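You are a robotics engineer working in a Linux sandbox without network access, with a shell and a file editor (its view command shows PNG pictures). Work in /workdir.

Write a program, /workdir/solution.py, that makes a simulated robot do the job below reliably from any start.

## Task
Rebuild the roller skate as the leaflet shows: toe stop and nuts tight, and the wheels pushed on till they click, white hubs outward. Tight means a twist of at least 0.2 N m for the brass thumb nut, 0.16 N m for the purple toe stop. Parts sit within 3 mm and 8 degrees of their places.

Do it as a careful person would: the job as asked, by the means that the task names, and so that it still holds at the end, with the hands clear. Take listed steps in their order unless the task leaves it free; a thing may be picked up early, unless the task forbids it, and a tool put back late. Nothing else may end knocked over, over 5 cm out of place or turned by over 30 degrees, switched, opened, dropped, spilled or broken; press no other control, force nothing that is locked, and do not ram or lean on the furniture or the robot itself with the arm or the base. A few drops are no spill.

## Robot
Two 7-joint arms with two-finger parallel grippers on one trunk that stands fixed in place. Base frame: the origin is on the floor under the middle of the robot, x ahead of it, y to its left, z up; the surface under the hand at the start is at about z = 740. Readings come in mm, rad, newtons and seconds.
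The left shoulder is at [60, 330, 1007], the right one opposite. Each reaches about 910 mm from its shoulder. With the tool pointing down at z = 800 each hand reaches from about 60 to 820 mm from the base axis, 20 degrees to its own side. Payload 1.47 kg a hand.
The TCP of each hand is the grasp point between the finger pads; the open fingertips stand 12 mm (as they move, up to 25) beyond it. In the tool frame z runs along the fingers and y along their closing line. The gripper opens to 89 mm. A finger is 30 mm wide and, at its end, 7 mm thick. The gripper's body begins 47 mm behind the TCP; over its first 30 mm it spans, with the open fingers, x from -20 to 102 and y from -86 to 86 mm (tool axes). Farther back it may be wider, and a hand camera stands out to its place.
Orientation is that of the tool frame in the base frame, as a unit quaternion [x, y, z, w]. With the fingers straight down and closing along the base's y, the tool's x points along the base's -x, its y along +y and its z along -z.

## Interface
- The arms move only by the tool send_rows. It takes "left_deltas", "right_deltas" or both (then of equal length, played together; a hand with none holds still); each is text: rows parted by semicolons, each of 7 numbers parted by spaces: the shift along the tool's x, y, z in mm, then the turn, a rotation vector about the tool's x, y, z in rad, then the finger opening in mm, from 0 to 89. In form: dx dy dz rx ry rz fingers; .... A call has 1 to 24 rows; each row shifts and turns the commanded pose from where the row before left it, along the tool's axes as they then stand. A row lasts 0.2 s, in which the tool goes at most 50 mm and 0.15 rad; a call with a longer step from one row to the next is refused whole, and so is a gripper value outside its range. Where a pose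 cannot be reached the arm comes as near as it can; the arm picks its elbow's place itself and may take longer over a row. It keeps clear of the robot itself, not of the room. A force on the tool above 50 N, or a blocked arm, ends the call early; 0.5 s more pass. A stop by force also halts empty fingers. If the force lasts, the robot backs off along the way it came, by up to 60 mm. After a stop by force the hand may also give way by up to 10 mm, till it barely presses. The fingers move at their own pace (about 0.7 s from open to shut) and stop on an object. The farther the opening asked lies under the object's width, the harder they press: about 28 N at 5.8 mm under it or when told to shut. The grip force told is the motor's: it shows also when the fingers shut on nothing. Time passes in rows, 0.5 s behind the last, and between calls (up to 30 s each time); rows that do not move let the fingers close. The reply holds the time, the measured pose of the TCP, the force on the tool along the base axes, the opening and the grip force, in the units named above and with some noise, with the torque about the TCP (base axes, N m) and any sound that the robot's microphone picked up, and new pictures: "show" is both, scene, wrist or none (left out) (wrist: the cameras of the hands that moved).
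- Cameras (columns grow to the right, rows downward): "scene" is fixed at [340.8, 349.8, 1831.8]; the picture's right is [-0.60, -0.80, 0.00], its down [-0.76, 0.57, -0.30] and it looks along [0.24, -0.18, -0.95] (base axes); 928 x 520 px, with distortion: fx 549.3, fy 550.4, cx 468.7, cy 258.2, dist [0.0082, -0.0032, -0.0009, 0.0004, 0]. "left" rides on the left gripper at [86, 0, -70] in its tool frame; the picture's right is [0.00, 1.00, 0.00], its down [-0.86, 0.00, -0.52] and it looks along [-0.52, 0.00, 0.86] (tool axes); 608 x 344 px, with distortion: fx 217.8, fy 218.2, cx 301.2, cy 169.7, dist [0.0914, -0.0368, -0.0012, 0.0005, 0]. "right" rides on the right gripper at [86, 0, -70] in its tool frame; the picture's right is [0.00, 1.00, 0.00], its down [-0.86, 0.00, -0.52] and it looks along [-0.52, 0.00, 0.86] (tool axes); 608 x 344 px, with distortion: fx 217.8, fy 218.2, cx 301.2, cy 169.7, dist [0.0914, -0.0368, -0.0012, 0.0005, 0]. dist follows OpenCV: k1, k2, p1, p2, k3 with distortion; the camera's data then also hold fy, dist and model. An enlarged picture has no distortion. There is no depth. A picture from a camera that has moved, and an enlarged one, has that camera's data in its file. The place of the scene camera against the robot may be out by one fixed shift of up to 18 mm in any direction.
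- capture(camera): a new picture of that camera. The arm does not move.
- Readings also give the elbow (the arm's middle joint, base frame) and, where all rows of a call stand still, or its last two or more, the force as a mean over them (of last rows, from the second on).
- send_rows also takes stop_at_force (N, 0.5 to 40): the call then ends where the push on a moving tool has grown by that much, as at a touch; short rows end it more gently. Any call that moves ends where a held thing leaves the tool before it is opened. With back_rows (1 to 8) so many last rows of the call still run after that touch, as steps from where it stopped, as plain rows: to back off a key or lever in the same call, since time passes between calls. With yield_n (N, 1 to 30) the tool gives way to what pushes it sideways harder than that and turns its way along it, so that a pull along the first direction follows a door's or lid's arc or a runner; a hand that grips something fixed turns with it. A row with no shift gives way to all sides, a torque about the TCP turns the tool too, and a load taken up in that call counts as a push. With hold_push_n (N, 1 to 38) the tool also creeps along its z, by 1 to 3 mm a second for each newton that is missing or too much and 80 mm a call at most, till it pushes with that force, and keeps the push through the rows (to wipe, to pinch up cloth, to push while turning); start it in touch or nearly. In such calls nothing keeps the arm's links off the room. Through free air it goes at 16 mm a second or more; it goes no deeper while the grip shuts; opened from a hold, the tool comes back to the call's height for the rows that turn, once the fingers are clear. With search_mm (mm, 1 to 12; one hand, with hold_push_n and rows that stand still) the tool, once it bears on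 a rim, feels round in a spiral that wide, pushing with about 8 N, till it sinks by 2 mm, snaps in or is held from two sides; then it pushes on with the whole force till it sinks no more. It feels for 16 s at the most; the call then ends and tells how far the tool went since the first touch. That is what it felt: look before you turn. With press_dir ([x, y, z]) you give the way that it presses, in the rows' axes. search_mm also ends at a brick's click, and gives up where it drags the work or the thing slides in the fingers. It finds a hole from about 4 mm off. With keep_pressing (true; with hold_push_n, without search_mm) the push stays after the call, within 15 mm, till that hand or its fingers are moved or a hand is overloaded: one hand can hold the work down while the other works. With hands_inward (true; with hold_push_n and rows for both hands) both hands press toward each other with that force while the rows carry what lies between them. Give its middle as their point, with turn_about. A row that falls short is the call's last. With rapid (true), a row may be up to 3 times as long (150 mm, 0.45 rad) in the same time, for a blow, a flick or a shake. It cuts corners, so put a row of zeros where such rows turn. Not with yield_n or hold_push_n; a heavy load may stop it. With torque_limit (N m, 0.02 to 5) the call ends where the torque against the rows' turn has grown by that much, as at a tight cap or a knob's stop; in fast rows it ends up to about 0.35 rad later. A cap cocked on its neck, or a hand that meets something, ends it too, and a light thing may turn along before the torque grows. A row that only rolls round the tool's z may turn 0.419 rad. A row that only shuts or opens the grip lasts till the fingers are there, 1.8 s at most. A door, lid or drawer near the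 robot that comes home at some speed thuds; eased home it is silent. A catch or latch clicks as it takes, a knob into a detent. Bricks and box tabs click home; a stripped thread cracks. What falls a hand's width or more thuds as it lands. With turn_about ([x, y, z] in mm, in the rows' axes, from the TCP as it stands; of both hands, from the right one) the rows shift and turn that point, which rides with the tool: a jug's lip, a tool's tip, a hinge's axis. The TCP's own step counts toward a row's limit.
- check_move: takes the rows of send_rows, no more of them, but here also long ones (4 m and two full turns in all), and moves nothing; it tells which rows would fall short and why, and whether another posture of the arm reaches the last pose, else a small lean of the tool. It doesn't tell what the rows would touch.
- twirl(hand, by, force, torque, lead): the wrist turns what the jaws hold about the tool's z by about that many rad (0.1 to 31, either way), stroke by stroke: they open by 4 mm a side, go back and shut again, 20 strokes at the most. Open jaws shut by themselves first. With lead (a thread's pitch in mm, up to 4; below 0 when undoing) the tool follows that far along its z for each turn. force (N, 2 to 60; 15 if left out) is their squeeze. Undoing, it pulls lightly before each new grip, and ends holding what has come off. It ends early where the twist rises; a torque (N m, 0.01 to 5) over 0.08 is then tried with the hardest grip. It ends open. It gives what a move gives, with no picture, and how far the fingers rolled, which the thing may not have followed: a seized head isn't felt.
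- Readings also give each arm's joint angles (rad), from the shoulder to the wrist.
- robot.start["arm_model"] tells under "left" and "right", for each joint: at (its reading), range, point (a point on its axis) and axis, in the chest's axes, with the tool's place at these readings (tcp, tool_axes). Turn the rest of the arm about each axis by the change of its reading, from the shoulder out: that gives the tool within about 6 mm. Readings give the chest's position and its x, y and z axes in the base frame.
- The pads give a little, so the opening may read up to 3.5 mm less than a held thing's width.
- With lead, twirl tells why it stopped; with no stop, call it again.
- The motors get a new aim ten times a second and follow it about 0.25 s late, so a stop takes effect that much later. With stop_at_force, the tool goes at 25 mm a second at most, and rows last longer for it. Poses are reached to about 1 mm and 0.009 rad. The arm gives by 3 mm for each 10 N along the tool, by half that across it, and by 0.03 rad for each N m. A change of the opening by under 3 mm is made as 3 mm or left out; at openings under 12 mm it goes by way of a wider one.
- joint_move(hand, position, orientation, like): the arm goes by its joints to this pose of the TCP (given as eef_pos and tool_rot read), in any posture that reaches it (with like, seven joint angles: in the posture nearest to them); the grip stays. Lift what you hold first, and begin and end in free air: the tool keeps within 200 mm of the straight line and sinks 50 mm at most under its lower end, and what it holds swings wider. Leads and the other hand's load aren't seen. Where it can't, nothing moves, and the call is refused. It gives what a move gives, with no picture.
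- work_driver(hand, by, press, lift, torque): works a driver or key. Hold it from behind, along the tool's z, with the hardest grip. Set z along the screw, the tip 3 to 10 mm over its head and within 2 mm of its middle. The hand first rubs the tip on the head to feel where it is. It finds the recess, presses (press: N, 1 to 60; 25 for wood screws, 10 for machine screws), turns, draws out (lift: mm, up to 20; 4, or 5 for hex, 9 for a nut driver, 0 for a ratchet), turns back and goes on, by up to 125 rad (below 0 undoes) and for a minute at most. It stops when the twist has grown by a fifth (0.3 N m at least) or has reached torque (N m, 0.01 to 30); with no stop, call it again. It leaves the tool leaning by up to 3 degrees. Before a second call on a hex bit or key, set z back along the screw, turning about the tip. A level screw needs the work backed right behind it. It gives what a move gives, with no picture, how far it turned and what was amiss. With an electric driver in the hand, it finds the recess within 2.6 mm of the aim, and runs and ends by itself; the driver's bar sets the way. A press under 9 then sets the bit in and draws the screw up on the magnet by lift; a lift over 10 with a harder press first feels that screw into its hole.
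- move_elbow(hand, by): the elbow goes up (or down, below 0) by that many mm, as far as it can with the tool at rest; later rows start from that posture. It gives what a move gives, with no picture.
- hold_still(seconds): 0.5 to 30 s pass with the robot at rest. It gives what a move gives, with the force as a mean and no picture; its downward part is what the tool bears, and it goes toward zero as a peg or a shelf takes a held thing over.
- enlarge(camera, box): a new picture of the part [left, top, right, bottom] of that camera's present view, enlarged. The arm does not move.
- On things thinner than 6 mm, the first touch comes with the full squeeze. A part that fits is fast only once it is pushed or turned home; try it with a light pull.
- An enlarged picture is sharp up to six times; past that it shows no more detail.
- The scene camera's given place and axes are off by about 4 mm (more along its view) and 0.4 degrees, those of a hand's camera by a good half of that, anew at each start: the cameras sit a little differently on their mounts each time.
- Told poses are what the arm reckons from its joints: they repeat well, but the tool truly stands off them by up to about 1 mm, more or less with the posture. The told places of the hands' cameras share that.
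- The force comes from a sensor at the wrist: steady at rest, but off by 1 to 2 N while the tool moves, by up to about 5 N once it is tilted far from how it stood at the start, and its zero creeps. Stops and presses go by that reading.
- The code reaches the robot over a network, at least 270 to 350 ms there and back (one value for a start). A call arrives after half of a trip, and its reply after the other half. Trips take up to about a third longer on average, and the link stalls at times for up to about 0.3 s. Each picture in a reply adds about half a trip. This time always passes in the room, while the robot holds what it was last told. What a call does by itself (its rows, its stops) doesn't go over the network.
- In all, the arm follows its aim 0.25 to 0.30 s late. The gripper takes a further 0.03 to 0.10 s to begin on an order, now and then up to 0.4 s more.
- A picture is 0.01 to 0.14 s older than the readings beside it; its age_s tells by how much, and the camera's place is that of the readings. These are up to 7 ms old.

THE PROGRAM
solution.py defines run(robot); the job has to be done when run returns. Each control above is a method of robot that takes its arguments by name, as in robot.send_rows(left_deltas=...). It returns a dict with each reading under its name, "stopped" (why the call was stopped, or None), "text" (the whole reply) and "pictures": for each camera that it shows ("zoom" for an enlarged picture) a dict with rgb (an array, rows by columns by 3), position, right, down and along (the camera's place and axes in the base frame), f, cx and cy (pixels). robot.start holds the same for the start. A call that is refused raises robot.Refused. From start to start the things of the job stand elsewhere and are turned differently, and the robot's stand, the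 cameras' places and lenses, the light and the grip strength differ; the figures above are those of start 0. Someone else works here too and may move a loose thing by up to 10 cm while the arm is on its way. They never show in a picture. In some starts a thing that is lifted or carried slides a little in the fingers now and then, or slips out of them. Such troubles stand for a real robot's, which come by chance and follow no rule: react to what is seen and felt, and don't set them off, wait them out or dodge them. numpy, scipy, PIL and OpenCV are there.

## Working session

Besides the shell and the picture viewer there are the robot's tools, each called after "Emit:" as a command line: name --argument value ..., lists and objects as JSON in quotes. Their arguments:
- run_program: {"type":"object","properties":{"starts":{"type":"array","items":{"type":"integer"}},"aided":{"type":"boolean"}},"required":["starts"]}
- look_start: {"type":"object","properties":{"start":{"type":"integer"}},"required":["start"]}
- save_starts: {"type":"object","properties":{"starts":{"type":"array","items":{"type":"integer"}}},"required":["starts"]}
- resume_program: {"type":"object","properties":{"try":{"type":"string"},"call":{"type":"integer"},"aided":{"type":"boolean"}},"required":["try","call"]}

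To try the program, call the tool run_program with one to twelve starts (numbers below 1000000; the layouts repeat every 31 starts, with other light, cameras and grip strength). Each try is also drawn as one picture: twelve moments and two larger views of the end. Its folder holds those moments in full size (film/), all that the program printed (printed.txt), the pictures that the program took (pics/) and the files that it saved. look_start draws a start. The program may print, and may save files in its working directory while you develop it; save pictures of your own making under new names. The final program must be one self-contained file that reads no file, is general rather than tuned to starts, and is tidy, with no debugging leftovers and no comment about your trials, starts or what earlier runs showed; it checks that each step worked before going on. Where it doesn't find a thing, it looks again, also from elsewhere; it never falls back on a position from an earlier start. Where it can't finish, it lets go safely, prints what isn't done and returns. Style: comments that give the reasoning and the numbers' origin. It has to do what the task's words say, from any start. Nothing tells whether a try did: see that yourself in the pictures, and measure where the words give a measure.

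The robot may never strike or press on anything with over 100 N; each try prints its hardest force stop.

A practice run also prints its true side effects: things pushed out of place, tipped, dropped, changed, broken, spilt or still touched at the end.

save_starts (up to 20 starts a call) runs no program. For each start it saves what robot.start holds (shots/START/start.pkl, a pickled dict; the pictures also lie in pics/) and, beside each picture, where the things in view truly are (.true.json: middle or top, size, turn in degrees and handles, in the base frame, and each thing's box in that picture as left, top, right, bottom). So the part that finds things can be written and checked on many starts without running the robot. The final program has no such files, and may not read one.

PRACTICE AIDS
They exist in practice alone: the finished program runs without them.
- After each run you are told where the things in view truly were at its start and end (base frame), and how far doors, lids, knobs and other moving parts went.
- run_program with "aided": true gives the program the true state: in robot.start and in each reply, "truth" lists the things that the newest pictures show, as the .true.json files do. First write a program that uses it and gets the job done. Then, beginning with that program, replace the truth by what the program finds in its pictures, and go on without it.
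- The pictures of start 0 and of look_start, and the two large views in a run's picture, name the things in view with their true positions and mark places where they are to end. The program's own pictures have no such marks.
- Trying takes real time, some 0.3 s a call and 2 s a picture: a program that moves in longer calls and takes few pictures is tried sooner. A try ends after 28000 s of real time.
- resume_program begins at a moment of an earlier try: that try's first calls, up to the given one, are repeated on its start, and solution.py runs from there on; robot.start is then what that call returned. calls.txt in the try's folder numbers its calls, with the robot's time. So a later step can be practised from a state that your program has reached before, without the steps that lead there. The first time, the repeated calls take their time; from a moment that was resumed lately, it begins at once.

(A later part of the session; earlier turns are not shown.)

```bash
cd /workdir/dev; ls -la; wc -l geo.py models.py arm.py plan.py job.py main.py harness.py; cat mk.sh
```

```text
total 464
drwxr-xr-x 7 agent agent  4096 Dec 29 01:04 .
drwxr-xr-x 8 agent agent  4096 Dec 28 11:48 ..
-rw-r--r-- 1 agent agent  9456 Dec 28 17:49 arm.py
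drwxr-xr-x 2 agent agent  4096 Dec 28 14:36 bak1
drwxr-xr-x 2 agent agent  4096 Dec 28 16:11 bak2
drwxr-xr-x 2 agent agent  4096 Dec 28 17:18 bak3
drwxr-xr-x 2 agent agent  4096 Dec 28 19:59 bak4
drwxr-xr-x 2 agent agent  4096 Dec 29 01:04 bak5
-rwxr-xr-x 1 agent agent   179 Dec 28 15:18 brief.sh
-rw-r--r-- 1 agent agent  2583 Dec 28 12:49 cal.py
-rw-r--r-- 1 agent agent  1490 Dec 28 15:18 dbg.py
-rw-r--r-- 1 agent agent   915 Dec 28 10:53 e1.py
-rw-r--r-- 1 agent agent   586 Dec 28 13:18 e10.py
-rw-r--r-- 1 agent agent   309 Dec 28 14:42 e11.py
-rw-r--r-- 1 agent agent  2298 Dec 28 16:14 e12.py
-rw-r--r-- 1 agent agent  1528 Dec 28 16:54 e13.py
-rw-r--r-- 1 agent agent  1947 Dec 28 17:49 e14.py
-rw-r--r-- 1 agent agent   587 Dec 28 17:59 e15.py
-rw-r--r-- 1 agent agent   453 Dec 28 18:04 e16.py
-rw-r--r-- 1 agent agent  1035 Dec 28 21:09 e17.py
-rw-r--r-- 1 agent agent  1742 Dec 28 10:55 e2.py
-rw-r--r-- 1 agent agent  1952 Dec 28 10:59 e3.py
-rw-r--r-- 1 agent agent  4112 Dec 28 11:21 e4.py
-rw-r--r-- 1 agent agent   610 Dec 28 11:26 e5.py
-rw-r--r-- 1 agent agent   736 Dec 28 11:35 e6.py
-rw-r--r-- 1 agent agent   400 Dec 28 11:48 e7.py
-rw-r--r-- 1 agent agent   402 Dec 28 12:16 e8.py
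-rw-r--r-- 1 agent agent   842 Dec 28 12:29 e9.py
-rw-r--r-- 1 agent agent  4724 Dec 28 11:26 ex.py
-rw-r--r-- 1 agent agent 17260 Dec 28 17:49 geo.py
-rw-r--r-- 1 agent agent  2598 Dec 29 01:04 harness.py
-rw-r--r-- 1 agent agent 45833 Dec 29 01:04 job.py
-rw-r--r-- 1 agent agent 16191 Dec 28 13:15 job_old.py
-rw-r--r-- 1 agent agent  4555 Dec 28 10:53 lib0.py
-rw-r--r-- 1 agent agent   529 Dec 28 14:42 main.py
-rw-r--r-- 1 agent agent  4307 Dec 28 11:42 meas.py
-rwxr-xr-x 1 agent agent   252 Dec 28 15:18 mk.sh
-rw-r--r-- 1 agent agent 14150 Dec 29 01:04 models.py
-rw-r--r-- 1 agent agent   768 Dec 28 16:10 off.py
-rw-r--r-- 1 agent agent 13069 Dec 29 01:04 plan.py
-rw-r--r-- 1 agent agent   318 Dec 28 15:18 quiet.py
-rw-r--r-- 1 agent agent   591 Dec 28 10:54 sheet.py
-rw-r--r-- 1 agent agent   938 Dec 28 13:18 stub.py
-rw-r--r-- 1 agent agent  1394 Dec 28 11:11 t1.py
-rw-r--r-- 1 agent agent  1050 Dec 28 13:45 t11.py
-rw-r--r-- 1 agent agent   903 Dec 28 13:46 t12.py
-rw-r--r-- 1 agent agent   866 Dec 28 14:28 t13.py
-rw-r--r-- 1 agent agent  2195 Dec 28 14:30 t14.py
-rw-r--r-- 1 agent agent  1186 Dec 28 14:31 t15.py
-rw-r--r-- 1 agent agent  1211 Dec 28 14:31 t16.py
-rw-r--r-- 1 agent agent  1217 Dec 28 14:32 t17.py
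-rw-r--r-- 1 agent agent  1685 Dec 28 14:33 t18.py
-rw-r--r-- 1 agent agent  1238 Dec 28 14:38 t19.py
-rw-r--r-- 1 agent agent   951 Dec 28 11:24 t2.py
-rw-r--r-- 1 agent agent   550 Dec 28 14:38 t20.py
-rw-r--r-- 1 agent agent  1221 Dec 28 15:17 t21.py
-rw-r--r-- 1 agent agent   690 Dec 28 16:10 t22.py
-rw-r--r-- 1 agent agent   682 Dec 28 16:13 t23.py
-rw-r--r-- 1 agent agent   908 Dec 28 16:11 t24.py
-rw-r--r-- 1 agent agent  1061 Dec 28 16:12 t25.py
-rw-r--r-- 1 agent agent   710 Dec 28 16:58 t26.py
-rw-r--r-- 1 agent agent  1264 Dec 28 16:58 t27.py
-rw-r--r-- 1 agent agent   336 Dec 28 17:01 t28.py
-rw-r--r-- 1 agent agent  1361 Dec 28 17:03 t29.py
-rw-r--r-- 1 agent agent   645 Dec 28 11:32 t3.py
-rw-r--r-- 1 agent agent  1064 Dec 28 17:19 t30.py
-rw-r--r-- 1 agent agent   797 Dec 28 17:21 t31.py
-rw-r--r-- 1 agent agent  1150 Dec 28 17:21 t32.py
-rw-r--r-- 1 agent agent   905 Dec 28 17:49 t33.py
-rw-r--r-- 1 agent agent   515 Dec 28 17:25 t34.py
-rw-r--r-- 1 agent agent   768 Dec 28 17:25 t35.py
-rw-r--r-- 1 agent agent   730 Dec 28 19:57 t36.py
-rw-r--r-- 1 agent agent  1175 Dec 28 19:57 t37.py
-rw-r--r-- 1 agent agent   886 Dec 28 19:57 t38.py
-rw-r--r-- 1 agent agent   597 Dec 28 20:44 t39.py
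-rw-r--r-- 1 agent agent   697 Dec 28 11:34 t4.py
-rw-r--r-- 1 agent agent  1275 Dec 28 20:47 t40.py
-rw-r--r-- 1 agent agent   593 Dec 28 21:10 t41.py
-rw-r--r-- 1 agent agent   851 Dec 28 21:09 t42.py
-rw-r--r-- 1 agent agent   804 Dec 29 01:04 t43.py
-rw-r--r-- 1 agent agent   627 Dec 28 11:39 t5.py
-rw-r--r-- 1 agent agent   764 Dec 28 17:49 t6.py
-rw-r--r-- 1 agent agent  1002 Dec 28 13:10 t7.py
-rw-r--r-- 1 agent agent   613 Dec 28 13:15 t8.py
-rw-r--r-- 1 agent agent  1105 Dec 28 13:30 t9.py
-rw-r--r-- 1 agent agent   696 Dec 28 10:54 tri.py
   382 geo.py
   249 models.py
   181 arm.py
   236 plan.py
   755 job.py
    18 main.py
    52 harness.py
  1873 total
#!/bin/bash
# mk.sh main [resume-file]
cd /workdir/dev
{ cat geo.py models.py arm.py plan.py job.py $EXTRA dbg.py quiet.py stub.py harness.py $1.py; echo "RESUME = '$2'"; echo "COUNT = ${3:-99}"; } > ../solution.py
python3 -m py_compile ../solution.py
```

```bash
cd /workdir/dev; cat geo.py
```

```text
import collections
import functools
import itertools
import math
import operator

import cv2
import numpy as np
from scipy.optimize import linear_sum_assignment
from scipy.spatial import cKDTree
from scipy.spatial.transform import Rotation

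X, Y, Z = np.eye(3)
rad = math.radians
first = operator.itemgetter(0)
FIXED = 1e-4  # the leeway of a shift or turn that a fit must leave alone
LEANING = (3, 3, 3, 0.2, 0.2, 0.2)  # and the leeways of a part that may lie anyhow


# ---------------------------------------------------------------- geometry
# A pose is a 4 x 4 matrix; lengths are mm, angles rad.

def unit(v):
    v = np.asarray(v, float)
    return v / np.maximum(np.linalg.norm(v, axis=-1, keepdims=True), 1e-9)


def spin(rotvec):
    return cv2.Rodrigues(np.asarray(rotvec, float))[0]


def rotvec_of(R):
    return Rotation.from_matrix(R).as_rotvec()


def pose(p=(0, 0, 0), R=None):
    T = np.eye(4)
    T[:3, 3] = p
    if R is not None:
        T[:3, :3] = R
    return T


def inverse(T):
    return pose(-T[:3, :3].T @ T[:3, 3], T[:3, :3].T)


def apply(T, points):
    return np.asarray(points, float) @ T[:3, :3].T + T[:3, 3]


def shifted(T, by):
    return pose(T[:3, 3] + by, T[:3, :3])


def turned(T, rotvec, about):
    """The pose T after a turn about an axis through the point `about`."""
    R = spin(rotvec)
    return pose(about + R @ (T[:3, 3] - about), R @ T[:3, :3])


def frame(axis):
    """Some rotation whose z is `axis`."""
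    z = unit(axis)
    y = unit(np.cross(z, X if abs(z[0]) < 0.9 else -Z))
    return np.c_[np.cross(y, z), y, z]


def bearing(v):
    return math.atan2(v[1], v[0])


def wrap(angle):
    return (angle + math.pi) % (2 * math.pi) - math.pi


class Solid:
    """A box, or a cylinder along its own z, by its pose and half sizes.

    A cylinder may have a `bore` of some radius, or a `taper` by which it narrows downward (mm a mm).
    Both count in pictures, not for distances. `drawn` tells whether it shows edges: True, False or 'outline'.
    """

    def __init__(self, T, half, is_round, drawn=True, taper=0.0, bore=0.0):
        self.T, self.half, self.is_round = T, np.array(half, float), is_round
        self.drawn, self.taper, self.bore = drawn, taper, bore

    def moved(self, T):
        return Solid(T @ self.T, self.half, self.is_round, self.drawn, self.taper, self.bore)

    def radius(self, z):
        return self.half[0] - self.taper * (self.half[2] - z)

    def local(self, points):
        return (points - self.T[:3, 3]) @ self.T[:3, :3]

    def distance(self, points):
        q = np.abs(self.local(points))
        if self.is_round:
            q = np.stack([np.hypot(q[..., 0], q[..., 1]), q[..., 2]], -1) - self.half[1:]
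        else:
            q = q - self.half
        return np.linalg.norm(np.maximum(q, 0), axis=-1) + np.minimum(q.max(-1), 0)

    def hides(self, eye, points):
        """Which points it hides; it is shrunk a little so as not to hide its own outline."""
        o, d, half = self.local(eye), self.local(points) - self.local(eye), self.half - 0.15
        d[np.abs(d) < 1e-9] = 1e-9
        a, b = (-half - o) / d, (half - o) / d
        enter, leave = np.minimum(a, b).max(1), np.maximum(a, b).min(1)
        if self.is_round:
            dd = d[:, 0] ** 2 + d[:, 1] ** 2
            mid = -(d[:, :2] @ o[:2]) / dd
            chord = np.sqrt(np.maximum(mid ** 2 - (o[:2] @ o[:2] - half[0] ** 2) / dd, 0))
            enter, leave = np.maximum(enter, mid - chord), np.minimum(leave, mid + chord)
        hit = (enter < leave) & (enter < 1) & (leave > 0)
        if self.taper or self.bore:
            x, y, z = (o + np.linspace(enter, np.minimum(leave, 1), 9 if self.taper else 2)[..., None] * d).T
            out = np.hypot(x, y)
            hit &= (out < self.radius(z) - 0.15 if self.taper else out > self.bore + 0.15).any(1)
        return hit

    def edges(self, eye, step):
        """Its rims and outline as seen from `eye`: a list of (points, tangents)."""
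        c, R, h = self.T[:3, 3], self.T[:3, :3], self.half
        if self.is_round:
            ends = [(c + z * R[:, 2], self.radius(z)) for z in (-h[2], h[2])]
            found = [circle(end, R, radius, step) for end, radius in ends]
            e = self.local(eye)
            if self.drawn == 'outline':  # a rounded rim shows only where the surface turns away
                points, tangents = found[int(e[2] > 0)]
                away = (np.cross(tangents, R[:, 2]) * (eye - points)).sum(1) < 0
                found[int(e[2] > 0)] = points[away], tangents[away]
            cosine = self.radius(e[2]) / max(math.hypot(e[0], e[1]), 1e-9)
            if abs(cosine) < 0.95:
                for a in (bearing(e) - math.acos(cosine), bearing(e) + math.acos(cosine)):
                    out = R[:, 0] * math.cos(a) + R[:, 1] * math.sin(a)
                    found.append(line(*(end + radius * out for end, radius in ends), step))
            return found
        arms = (R * h).T
        return [line(mid - arms[i], mid + arms[i], step) for i in range(3)
                for mid in (c + s * arms[i - 1] + t * arms[i - 2] for s in (-1, 1) for t in (-1, 1))]


def rod(radius, start, end, drawn=True):
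    start, end = np.array(start, float), np.array(end, float)
    return Solid(pose((start + end) / 2, frame(end - start)),
                 [radius, radius, np.linalg.norm(end - start) / 2], True, drawn)


def post(radius, z0, z1, x=0.0, y=0.0, drawn=True, **options):
    return Solid(pose((x, y, (z0 + z1) / 2)), [radius, radius, (z1 - z0) / 2], True, drawn, **options)


def box(xs, ys, zs, drawn=True):
    spans = np.array([xs, ys, zs], float)
    return Solid(pose(spans.mean(1)), np.abs(spans[:, 1] - spans[:, 0]) / 2, False, drawn)


def circle(centre, R, radius, step):
    a = np.linspace(0, 2 * math.pi, max(12, int(2 * math.pi * radius / step)), endpoint=False)[:, None]
    return (centre + radius * (np.cos(a) * R[:, 0] + np.sin(a) * R[:, 1]),
            np.cos(a) * R[:, 1] - np.sin(a) * R[:, 0])


def line(a, b, step):
    n = max(1, int(np.linalg.norm(b - a) / step))
    return a + (np.arange(n)[:, None] + 0.5) / n * (b - a), np.tile(unit(b - a), (n, 1))


def skin(solids, step):
    """Points spread over the surfaces of solids, their edges included."""
    points = []
    for s in solids:
        axes = [np.linspace(-h, h, max(2, math.ceil(2 * h / step) + 1)) for h in s.half]
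        grid = np.stack(np.meshgrid(*axes), -1).reshape(-1, 3)
        grid = grid[(np.abs(grid) > s.half - 1e-6).any(1)]
        if s.is_round:  # squeeze the square section into a round one
            grid[:, :2] = unit(grid[:, :2]) * np.abs(grid[:, :2]).max(1, keepdims=True)
        points.append(apply(s.T, grid))
    return np.concatenate(points)


class Shape:
    """A thing's solids, and level circles (x, y, z, radius) on them: holes, hubs, chamfers."""

    def __init__(self, solids, circles=()):
        self.solids, self.circles = list(solids), list(circles)

    def placed(self, T):
        return [s.moved(T) for s in self.solids]

    def edges(self, T, eye, step, screens=()):
        """Points and tangents of the edges that `eye` sees with the thing at T, past the solids `screens`."""
        solids = self.placed(T)
        found = [e for s in solids if s.drawn for e in s.edges(eye, step)]
        found += [circle(apply(T, c[:3]), T[:3, :3], c[3], step) for c in self.circles]
        points, tangents = (np.concatenate(part) for part in zip(*found))
        seen = np.ones(len(points), bool)
        for s in solids + list(screens):
            seen &= ~s.hides(eye, points)
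        return points[seen], tangents[seen]


# ---------------------------------------------------------------- pictures

def camera_of(picture):
    """The told pose of a picture's camera: x to the right, y down, z along the view."""
    return pose(picture['position'], spin(rotvec_of(np.c_[picture['right'], picture['down'], picture['along']])))


class View:
    """A picture with its camera; `screens` are solids known to stand in it (the fingers)."""

    def __init__(self, picture, camera=None, screens=()):
        camera = camera_of(picture) if camera is None else camera
        self.rgb, self.eye, self.axes = np.asarray(picture['rgb']), camera[:3, 3], camera[:3, :3].T
        self.f = np.array([picture['f'], picture.get('fy', picture['f'])])
        self.centre = np.array([picture['cx'], picture['cy']])
        self.dist = np.array(picture.get('dist', np.zeros(5)), float)
        self.size = np.array(self.rgb.shape[1::-1])
        self.screens = list(screens)

    def project(self, points):
        v = (np.asarray(points, float) - self.eye) @ self.axes.T
        depth = np.maximum(v[..., 2], 1.0)
        x, y = v[..., 0] / depth, v[..., 1] / depth
        k1, k2, p1, p2, _ = self.dist
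        r2 = np.minimum(x * x + y * y, 3.0)  # the lens model folds back beyond the picture's corners
        k = 1 + k1 * r2 + k2 * r2 * r2
        u = np.stack([x * k + 2 * p1 * x * y + p2 * (r2 + 2 * x * x),
                      y * k + 2 * p2 * x * y + p1 * (r2 + 2 * y * y)], -1)
        return u * self.f + self.centre

    def inside(self, uv, margin=1):
        return ((uv >= margin) & (uv <= self.size - 1 - margin)).all(-1)

    def ray(self, uv):
        aim = (np.asarray(uv, float) - self.centre) / self.f
        v = aim.copy()
        for _ in range(12):  # undo the distortion by iteration
            d = np.concatenate([v, np.ones(v.shape[:-1] + (1,))], -1) @ self.axes
            v = v + aim - (self.project(self.eye + 100 * d) - self.centre) / self.f
        return unit(d)

    def on_level(self, uv, z):
        d = self.ray(uv)
        return self.eye + d * (z - self.eye[2]) / np.minimum(d[..., 2:], -1e-3)

    def pixel_size(self, point):
        return max((point - self.eye) @ self.axes[2], 20.0) / self.f[0]

    def slopes(self):
        """Each colour's slope along columns and rows, in units of the picture's own grain."""
        image = cv2.GaussianBlur(np.log(self.rgb.astype(np.float32) + 30), (0, 0), 0.9)
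        gx, gy = cv2.Sobel(image, -1, 1, 0), cv2.Sobel(image, -1, 0, 1)
        grain = np.float32(np.clip(np.percentile(np.sqrt((gx ** 2 + gy ** 2).sum(2)), 35), 0.03, 0.09))
        return gx / grain, gy / grain

    def directions(self):
        """The direction of the edge at each pixel, as a vector at twice its angle: an edge has no front or back."""
        gx, gy = self.slopes
        xx, yy, xy = (gx * gx).sum(2), (gy * gy).sum(2), (gx * gy).sum(2)
        return cv2.GaussianBlur(np.dstack([xx - yy, 2 * xy]) / (xx + yy + 4)[..., None], (0, 0), 1.2)

    def outline(self, shape, T, screens=(), spacing=3.0):
        """The shape's visible edges: their points in space and in the picture, and their normals there."""
        step = spacing * self.pixel_size(T[:3, 3])
        points, tangents = shape.edges(T, self.eye, step, self.screens + list(screens))
        uv = self.project(points)
        along = unit(self.project(points + 0.05 * tangents) - uv)
        return points, uv, np.c_[-along[:, 1], along[:, 0]]

    def edge_peaks(self, uv, normals, reach):
        """Where edges cross each normal within `reach` pixels, and how clear they are (0 to 1)."""
        offsets = np.arange(-reach - 1, reach + 1.1, 0.5)
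        at = (uv[:, None] + offsets[:, None] * normals[:, None]).astype(np.float32)
        gx, gy = (cv2.remap(g, at[..., 0], at[..., 1], cv2.INTER_LINEAR) for g in self.slopes)
        nx, ny = normals[:, 0, None, None], normals[:, 1, None, None]
        across = np.linalg.norm(gx * nx + gy * ny, axis=2)
        lengthwise = np.linalg.norm(gx * ny - gy * nx, axis=2)
        before, here, after = across[:, :-4], across[:, 2:-2], across[:, 4:]
        peak = (here >= across[:, 1:-3]) & (here > across[:, 3:-1])
        between = np.clip((after - before) / np.maximum(2 * (2 * here - before - after), 1e-6), -0.5, 0.5)
        excess = np.maximum(here - 1.5 * lengthwise[:, 2:-2] - 0.7, 0)
        return offsets[2:-2] + between, peak * excess / (excess + 1.5)


def edge_misfits(view, shape, T, screens, reach):
    """For each edge point of the shape, the likeliest edge of the picture within `reach` pixels.

    Returns the points, their normals, the edges' offsets, how clear they are, and each point's share:
    points that fall together in the picture count as one, so that no pose gains by lining up its rims.
    """
    points, uv, normals = view.outline(shape, T, screens)
    keep = view.inside(uv, 3)
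    points, uv, normals = points[keep], uv[keep], normals[keep]
    if not len(points):
        return points, normals, np.zeros(0), np.zeros(0), np.zeros(0)
    offsets, clear = view.edge_peaks(uv, normals, math.ceil(reach))
    weights = clear * np.exp(-2 * (offsets / reach) ** 2)
    best = np.arange(len(uv)), weights.argmax(1)
    shares = 1 / cKDTree(uv).query_ball_point(uv, 2.4, return_length=True)
    return points, normals, offsets[best], weights[best], shares


def fit(shape, guess, views, leeway, screens=(), pull=8.0, axes=None):
    """Pulls the shape's edges onto those of the pictures and returns its pose.

    leeway: how far the guess may be off, as three shifts and three turns along `axes` (else the base's).
    pull: from how many pixels away an edge draws at first.
    """
    basis = np.kron(np.eye(2), np.eye(3) if axes is None else axes)
    stiffness = basis @ np.diag(1 / np.square(leeway)) @ basis.T
    T = guess
    for reach in np.r_[np.geomspace(pull, 2.5, 6), 2.5, 2.5]:
        lhs = stiffness.copy()
        rhs = -stiffness @ np.r_[T[:3, 3] - guess[:3, 3], rotvec_of(T[:3, :3] @ guess[:3, :3].T)]
        for view in views:
            points, normals, offsets, weights, shares = edge_misfits(view, shape, T, screens, reach)
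            uv = view.project(points)
            push = np.stack([((view.project(points + 0.01 * a) - uv) * normals).sum(1) / 0.01 for a in (X, Y, Z)], 1)
            J = np.c_[push, np.cross(points - T[:3, 3], push)]
            weights = weights * shares / 8  # neighbouring points share their errors
            lhs += J.T @ (J * weights[:, None])
            rhs += J.T @ (weights * offsets)
        step = np.linalg.solve(lhs, rhs)
        T = shifted(turned(T, step[3:], T[:3, 3]), step[:3])
    return T


def best_fit(shape, guesses, views, leeway, screens=(), **options):
    """The best of the fits from several guesses, as (support, pose). Support is 0 for no edge in place, 1 for all."""
    best, most = (0.0, None), -np.inf
    for guess in guesses:
        T = fit(shape, guess, views, leeway, screens, **options)
        weights, shares = np.concatenate([edge_misfits(view, shape, T, screens, 2.5)[3:] for view in views], 1)
        evidence = (weights - 0.25) @ shares  # the sum, so that a pose gains nothing by showing fewer edges
        if evidence > most:
            best, most = (float(weights @ shares / max(shares.sum(), 40)), T), evidence
    return best


def search(shape, guess, view, reach, screens=(), across=Z, count=1):
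    """Slides the shape's outline over the picture, up to `reach` mm; returns the best (score, pose) pairs.

    The poses are shifted in the plane whose normal is `across`. Edges score by their direction alone,
    so that clutter averages out and faint steel edges count like strong ones.
    """
    _, uv, normals = view.outline(shape, guess, screens, 2.0)
    if len(uv) < 12:
        return []
    span = int(min(reach / view.pixel_size(guess[:3, 3]), 400)) + 1
    low = np.floor(uv.min(0)).astype(int)
    size = np.ceil(uv.max(0)).astype(int) - low + 1
    if size.max() > 1500:
        return []
    template = np.zeros((size[1], size[0], 2), np.float32)
    cells = np.rint(uv - low).astype(int)
    np.add.at(template, (cells[:, 1], cells[:, 0]),
              np.c_[normals[:, 0] ** 2 - normals[:, 1] ** 2, 2 * normals[:, 0] * normals[:, 1]] / len(uv))
    move = np.float32([[1, 0, span - low[0]], [0, 1, span - low[1]]])
    scores = cv2.matchTemplate(cv2.warpAffine(view.directions, move, tuple(int(n) for n in size + 2 * span)),
                               template, cv2.TM_CCORR)
    found, middle = [], view.project(guess[:3, 3])
    for _ in range(count):
        _, score, _, at = cv2.minMaxLoc(scores)
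        d = view.ray(middle + at - span)
        found.append((score, pose(view.eye + d * ((guess[:3, 3] - view.eye) @ across) / (d @ across), guess[:3, :3])))
        cv2.circle(scores, at, max(3, int(3 / view.pixel_size(guess[:3, 3]))), -1.0, -1)
    return found


def recognise(shape, guesses, views, reach, leeway, count=1, wanted=lambda T: True, across=Z, **options):
    """The best fit among the `wanted` poses that searches in the first view turn up, as (support, pose)."""
    found = [f for G in guesses for f in search(shape, G, views[0], reach, across=across, count=count)]
    likeliest = itertools.islice((T for _, T in sorted(found, key=lambda f: -f[0]) if wanted(T)), 12)
    # A thing's outline changes with its place in the picture, so search once more from close by.
    guesses = [G for T in likeliest for _, G in search(shape, T, views[0], 6, across=across)]
    return best_fit(shape, guesses, views, leeway, **options)
```

```bash
cd /workdir/dev; cat models.py
```

```text
# ---------------------------------------------------------------- the kit
# Sizes are those of the kit's parts, measured with the hand cameras.

TABLE_Z = 740.0     # the task's height of the top; every grip and fit measures its own heights
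PLATE_HEIGHT = 160.0
BOARD_THICKNESS = 10.0

# Skate frame: the middle of the plate's top between the kingpins, x toward the heel, z up.
KINGPIN_X = {'front': -42.0, 'rear': 42.0}
SEAT_TOP, KINGPIN_TOP = 8.0, 58.0
STUD_X, BOSS_TOP, STUD_TOP = -111.0, 14.0, 26.0


def skate_shape():
    solids = [box((-121, 103), (-19.6, 19.6), (-3, 0)),
              post(10.7, 0, BOSS_TOP - 0.4, STUD_X), post(4, BOSS_TOP, STUD_TOP - 1.3, STUD_X),
              post(3, BOSS_TOP, STUD_TOP, STUD_X, drawn=False),
              # sole, boot and stand matter only as things to keep clear of
              post(44, -45, -4, -88, drawn=False), box((-88, 122), (-46, 46), (-45, -4), False),
              box((-108, 0), (-34, 34), (-62, -45), False), box((-50, 0), (-38, 38), (-95, -45), False),
              box((0, 122), (-47, 47), (-PLATE_HEIGHT, -45), False)]
    circles = [(STUD_X, 0, STUD_TOP, 3.0)]
    for x in KINGPIN_X.values():
        cup = x + math.copysign(36, x)
        solids += [post(12.2, 0, SEAT_TOP - 0.5, x), post(4.55, SEAT_TOP, 46, x),
                   post(4.87, 46, KINGPIN_TOP - 1.3, x), post(4, 46, KINGPIN_TOP, x, drawn=False),
                   post(8, 0, 13.8, cup)]
        circles += [(x, 0, KINGPIN_TOP, 4.0), (cup, 0, 13.8, 5.7)]
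    return Shape(solids, circles)


SKATE = skate_shape()


class Kind:
    """One sort of part. `width` is what the fingers span.

    `ups` are the directions in its own frame that can point up as it lies on a level top.
    """

    def __init__(self, name, shape, width, height, colour, ups=(Z, X)):
        self.name, self.shape, self.width, self.height = name, shape, width, height
        self.colour, self.ups, self.two_sided = colour, unit(ups), len(ups) > 2
        self.skin = skin(shape.solids, 6)
        self.middle = self.skin.mean(0)
        self.radius = np.linalg.norm(self.skin - self.middle, axis=1).max()

    def lying(self, up, at, yaw=0.0):
        """Its pose with its middle over the point `at` and its lowest point as high as that."""
        R = spin(yaw * Z) @ frame(up).T
        return pose(at - R @ self.middle * (1, 1, 0) - (self.skin @ up).min() * Z, R)

    def lies(self, at):
        """All its poses at rest there, close enough together that one of them fits."""
        yaws = np.radians(np.arange(0, 360, 6))
        return [self.lying(up, at, yaw) for up in self.ups for yaw in (yaws if self is TRUCK or abs(up[2]) < 1 else [0])]

    def tumbles(self, T):
        """Poses in the place of T that it can take when it leans on something; a truck keeps its axle's bearing."""
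        rolls = np.radians(np.arange(0, 360, 30))
        if self is not TRUCK:
            return [pose(T[:3, 3], spin(yaw * Z) @ spin(rad(tilt) * Y))
                    for yaw in rolls for tilt in range(15, 180 if self is TOE_STOP else 90, 20)]
        return [pose(apply(T, AXLE) - R @ AXLE, R) for end in (-1, 1) for pitch in (-0.4, 0, 0.4) for roll in rolls
                for R in [spin((bearing(T[:3, 1]) + end * math.pi / 2) * Z) @ spin(pitch * X) @ spin(roll * Y)]]


def ring(name, height, radius, flat, chamfer, colour, drawn=True, ups=(Z, X)):
    """`flat` is the radius of its faces; over the height `chamfer` it widens from there to the full radius."""
    end, bore = height / 2, 5.33
    shape = Shape([post(radius, chamfer - end, end - chamfer, drawn=drawn, bore=bore),
                   post(flat, -end, end, drawn=False, bore=bore)], [(0, 0, z, r) for z in (-end, end) for r in (bore, flat)])
    return Kind(name, shape, 2 * radius, height, colour, ups)


# Round parts have their origin in the middle and z along the hole: up on the skate, or outward for a wheel.
WASHER = ring('steel washer', 5.0, 13.4, 12.7, 0.75, 'steel')
ORANGE = ring('orange cushion', 12.0, 12.4, 11.95, 0.8, 'warm', 'outline')
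BLUE = ring('blue cushion', 11.0, 12.35, 11.95, 0.9, 'blue', 'outline')
NUT = ring('brass thumb nut', 11.0, 13.2, 12.4, 1.2, 'warm', ups=(Z, X, -Z))
TOE_STOP = Kind('toe stop', Shape([post(19, -4, 12.6), post(15.8, 0, 15.5, drawn=False),  # rubber, chamfer, cone
                                   post(19, -15.5, -4, taper=0.7)],
                                  [(0, 0, 15.5, 15.8), (0, 0, -15.5, 5.0)]),
                38.0, 31.0, 'purple', (Z, X, -Z))
WHEEL = Kind('wheel', Shape([post(26.85, -11.8, 11.8, drawn='outline'), post(25.1, -15, 15, drawn=False)],  # tread, sides
                            [(0, 0, z, r) for z in (-15, 15) for r in (25.1, 17)] + [(0, 0, -15, 5.4), (0, 0, 15, 4.1)]),
             54.0, 30.0, 'pink', (Z, X, -Z))

# Truck frame: the middle of its ring, x toward the pivot, y along the axle.
AXLE_X, AXLE_Z, TUBE_END, AXLE_END = 24.0, 12.0, 35.5, 63.3
AXLE, WHEEL_SEAT = np.array([AXLE_X, 0, AXLE_Z]), 36.0
TRUCK = Kind('truck', Shape([post(14.58, -3, 3, bore=5.45),
                             rod(6.9, (AXLE_X, -TUBE_END, AXLE_Z), (AXLE_X, TUBE_END, AXLE_Z)),
                             rod(3.8, (AXLE_X, -AXLE_END, AXLE_Z), (AXLE_X, AXLE_END, AXLE_Z)),
                             box((28, 41), (-11.2, 11.2), (-2, 14)), box((12, 30), (-8, 8), (-3, 3), False),  # block, link
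                             post(3.6, -22, 0, 36, drawn='outline')], [(0, 0, s, 5.45) for s in (-3, 3)]),
             14.0, 6.0, 'steel',
             # upright on its stand; off that it rests on pivot, ring and one axle end, on its block, or upside down
             (Z, (0.39, 0.43, 0.81), (0.39, -0.43, 0.81), -X, (0.38, 0, -0.92)))


def board_layout(side):
    """The parts on a board and the board itself, from its top under the blue cushion, x away from the wheels.

    side: +1 where the nut lies toward +y, -1 for the mirror image. Washers and the truck stand on raised pegs.
    """
    parts = [(kind, pose((0, side * y, z))) for kind, y, z in
             ((WASHER, -110, 10.5), (ORANGE, -55, 6), (BLUE, 0, 5.5), (WASHER, 55, 10.5), (NUT, 113, 5.5))]
    parts.append((TRUCK, pose((-117, side * 68, 27.2))))
    parts += [(WHEEL, pose((-105, side * y, 30), frame(side * Y))) for y in (-113, -45)]
    solids = [box((-148, 38.5), (side * -143, side * 153), (-BOARD_THICKNESS, 0))]
    pegs = ((7, 8, 0, -110), (4, 17, 0, -110), (4, 12, 0, -55), (4, 12, 0, 0), (7, 8, 0, 55), (4, 17, 0, 55),
            (11, 24, -117, 68), (4, 35, -117, 68))
    solids += [post(radius, 0, top, x, side * y, drawn=False) for radius, top, x, y in pegs]
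    solids += [box((x - 2.5, x + 2.5), (side * y - 21, side * y + 21), (0, 6), False)  # the wheels' rails
               for x in (-120, -90) for y in (-113, -45)]
    return parts, Shape(solids)


# ---------------------------------------------------------------- the hand
# Tool frame. The figures are the task's, with the outline filled in from pictures of the hand.

OPEN = 89.0


def fingertip(gap):
    """How far the fingertips stand beyond the TCP: they swing on 55 mm links, from 12 mm (open) to 25."""
    return math.sqrt(55 ** 2 - (gap / 2 - 9) ** 2) - 30


def finger_solids(gap, pad=0.0):
    g, tip = gap / 2, fingertip(gap)
    return [box((-half - pad, half + pad), (s * (g + y0 - pad), s * (g + y1 + pad)), (tip + z0, tip + z1 + pad))
            for s in (-1, 1) for half, y0, y1, z0, z1 in
            ((15, 0, 7.5, -38, 0), (15, 5, 14, -42, -12), (12, 2, 25, -57, -36), (10, 10, 52, -100, -52))]


HAND_BODY = [box((-20, 20), (-45, 45), (-77, -47)), box((-32, 32), (-50, 50), (-135, -77)),
             post(44, -290, -135), box((-62, -30), (-18, 18), (-118, -72)),
             box((72, 103), (-15, 15), (-98, -64)), rod(7, (30, 0, -120), (86, 0, -80))]


def pads_shape(gap):
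    """The fingertips as the hand's own camera sees them: a rubber pad on a plate."""
    g, tip = gap / 2, fingertip(gap)
    return Shape([box((-15, 15), (s * (g + y0), s * (g + y1)), (tip - 70, tip + z1))
                  for s in (-1, 1) for y0, y1, z1 in ((0, 2, -1.0), (2.2, 7.6, -0.15))])


# ---------------------------------------------------------------- finding things

# Hue from and to (degrees), saturation from and to, brightness from and to.
COLOURS = {'pink': (325, 363, 0.45, 1, 0.15, 1), 'purple': (268, 322, 0.3, 1, 0.1, 1),
           'blue': (195, 250, 0.3, 1, 0.1, 1), 'orange': (12, 30, 0.7, 1, 0.25, 1),
           'wood': (26, 46, 0.4, 0.85, 0.2, 1), 'steel': (0, 360, 0, 0.55, 0.1, 1),
           'warm': (5, 70, 0.25, 1, 0.1, 1)}  # orange and brass as they look in any light; their sizes differ


def has_colour(rgb, name):
    hsv = cv2.cvtColor(np.atleast_2d(rgb).reshape(1, -1, 3).astype(np.float32) / 255, cv2.COLOR_RGB2HSV)
    h, s, v = hsv[0].T
    h0, h1, s0, s1, v0, v1 = COLOURS[name]
    return (((h - h0) % 360 <= h1 - h0) & (s >= s0) & (s <= s1) & (v >= v0) & (v <= v1)).reshape(np.shape(rgb)[:-1])


def colours_at(view, points):
    """The picture's colours where these points are; black outside it."""
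    uv = view.project(points).astype(np.float32)
    flat = uv.reshape(-1, uv.shape[-2], 2) if uv.ndim > 2 else uv[None]
    return cv2.remap(view.rgb, flat[..., 0], flat[..., 1], cv2.INTER_LINEAR).reshape(uv.shape[:-1] + (3,))


def blobs(view, colour, z, least, most):
    """Patches of a colour whose area at the height z lies between the two (mm²): their middles at that height."""
    mask = cv2.morphologyEx(has_colour(view.rgb, colour).astype(np.uint8), cv2.MORPH_CLOSE, np.ones((3, 3)))
    _, _, stats, middles = cv2.connectedComponentsWithStats(mask)
    found = [(stat[cv2.CC_STAT_AREA], view.on_level(uv, z)) for stat, uv in zip(stats[1:], middles[1:]) if stat[4] > 4]
    found = [(area * view.pixel_size(p) ** 2, p) for area, p in found if np.hypot(*p[:2]) < 1150]
    return [p for area, p in sorted(found, key=lambda f: -f[0]) if least < area < most]


def spot_boards(view):
    """Boards in a picture as (score, pose, side): from each blue patch, the turn that puts the rest in place."""
    z = TABLE_Z + BOARD_THICKNESS
    yaws = np.radians(np.arange(0, 360, 2))
    turns = Rotation.from_rotvec(yaws[:, None] * Z).as_matrix()
    patch = np.array([(x, y, 0) for x in (-8, 0, 8) for y in (-8, 0, 8)])
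    signs = [('pink', 0.25, patch + (-105, -113, 35)), ('pink', 0.25, patch + (-105, -45, 35)),
             ('orange', 0.25, patch + (0, -55, 12)),
             ('wood', 0.25, np.array([(x, y, 0) for x in (-45, 28) for y in (-125, -60, 20, 85, 140)]))]
    found = []
    for blue in blobs(view, 'blue', z + BLUE.height, 150, 900)[:8]:
        origin = np.r_[blue[:2], z]
        for side in (-1, 1):
            score = sum(weight * has_colour(colours_at(view, origin + (points * (1, side, 1)) @ turns.transpose(0, 2, 1)),
                                            colour).mean(1) for colour, weight, points in signs)
            score = sum(np.roll(score, k) for k in range(-2, 3)) / 5
            found.append((float(score.max()), pose(origin, turns[score.argmax()]), side))
    return sorted((f for f in found if f[0] > 0.55), key=lambda f: -f[0])


def strangeness(view, kind, point, boards, known):
    """How much each pixel round the point looks like a stray part, from 0 to 1.

    It must have the part's colour, lie on no `known` solid, and differ in tint from the boards, from the table
    and from what is usual round it. Tints are ratios of red, green and blue, which shadows hardly change.
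    """
    size = view.pixel_size(point)
    light = np.log(cv2.GaussianBlur(view.rgb, (0, 0), 1).astype(np.float32) + 12)
    tint = np.clip(128 + 100 * (light - light.mean(2, keepdims=True)), 0, 255).astype(np.uint8)
    usual = [cv2.medianBlur(tint, 2 * min(int(55 / size), 100) + 1)]  # over twice a wheel's width
    for margin in (-20, 20):  # along the boards' edges: on the wood, and on the table
        rim = skin([box((-148 - margin, 38 + margin), (-148 - margin, 148 + margin), (-1, 0))], 12)
        rim = rim[(np.abs(rim[:, 0] + 55) > 92 + margin) | (np.abs(rim[:, 1]) > 147 + margin)]
        uv = view.project(np.concatenate([apply(board, rim) for board in boards]))
        uv = uv[view.inside(uv)].astype(int)
        usual += [np.median(tint[uv[:, 1], uv[:, 0]], 0)] if len(uv) > 10 else []
    unlike = np.min([np.linalg.norm(np.float32(tint) - other, axis=2) for other in usual], 0)
    strange = np.float32(np.clip(unlike / 12 - 0.5, 0, 1) * has_colour(view.rgb, kind.colour))  # steel differs by 12 to 30
    for solid in known + view.screens:
        hull = cv2.convexHull(np.clip(view.project(skin([solid], 10)), -3000, 3000).astype(np.int32))
        cv2.fillConvexPoly(strange, hull, 0)
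    return cv2.morphologyEx(strange, cv2.MORPH_OPEN, np.ones((math.ceil(3.5 / size),) * 2))  # edges mix two tints


def suspects(view, strange, kind, point):
    """Up to six strange lumps within 170 mm of the point, at its height; the near ones count for more."""
    size, lumps = view.pixel_size(point), []
    blurred = cv2.GaussianBlur(strange, (0, 0), 7 / size)
    while blurred.max() > 0.12:
        _, most, _, at = cv2.minMaxLoc(blurred)
        spot = view.on_level(at, point[2])
        lumps.append((np.linalg.norm(spot - point), most, spot))
        cv2.circle(blurred, at, int((kind.radius + 10) / size), 0.0, -1)
    return [spot for away, _, spot in sorted(lumps, key=lambda lump: lump[0] / 300 - lump[1]) if away < 170][:6]


def white_side_out(view, T):
    """A wheel's pose with z toward its white hub, if the camera sees enough of one side to tell."""
    side = math.copysign(1, (view.eye - T[:3, 3]) @ T[:3, 2])
    face = T[:3, 3] + side * WHEEL.height / 2 * T[:3, 2]
    if side * unit(view.eye - face) @ T[:3, 2] < 0.2:
        return T
    hub, tyre = (np.median(colours_at(view, circle(face, T[:3, :3], r, 1)[0]), 0) for r in (12, 21))
    print('  hub', side, round(side * unit(view.eye - face) @ T[:3, 2], 2), hub, tyre)  #D
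    is_white = hub[1] > 0.5 * tyre[0]  # a white hub is about as green as the pink beside it is red, a black one a fifth
    return T if is_white == (side > 0) else T @ pose(R=spin(math.pi * X))
```

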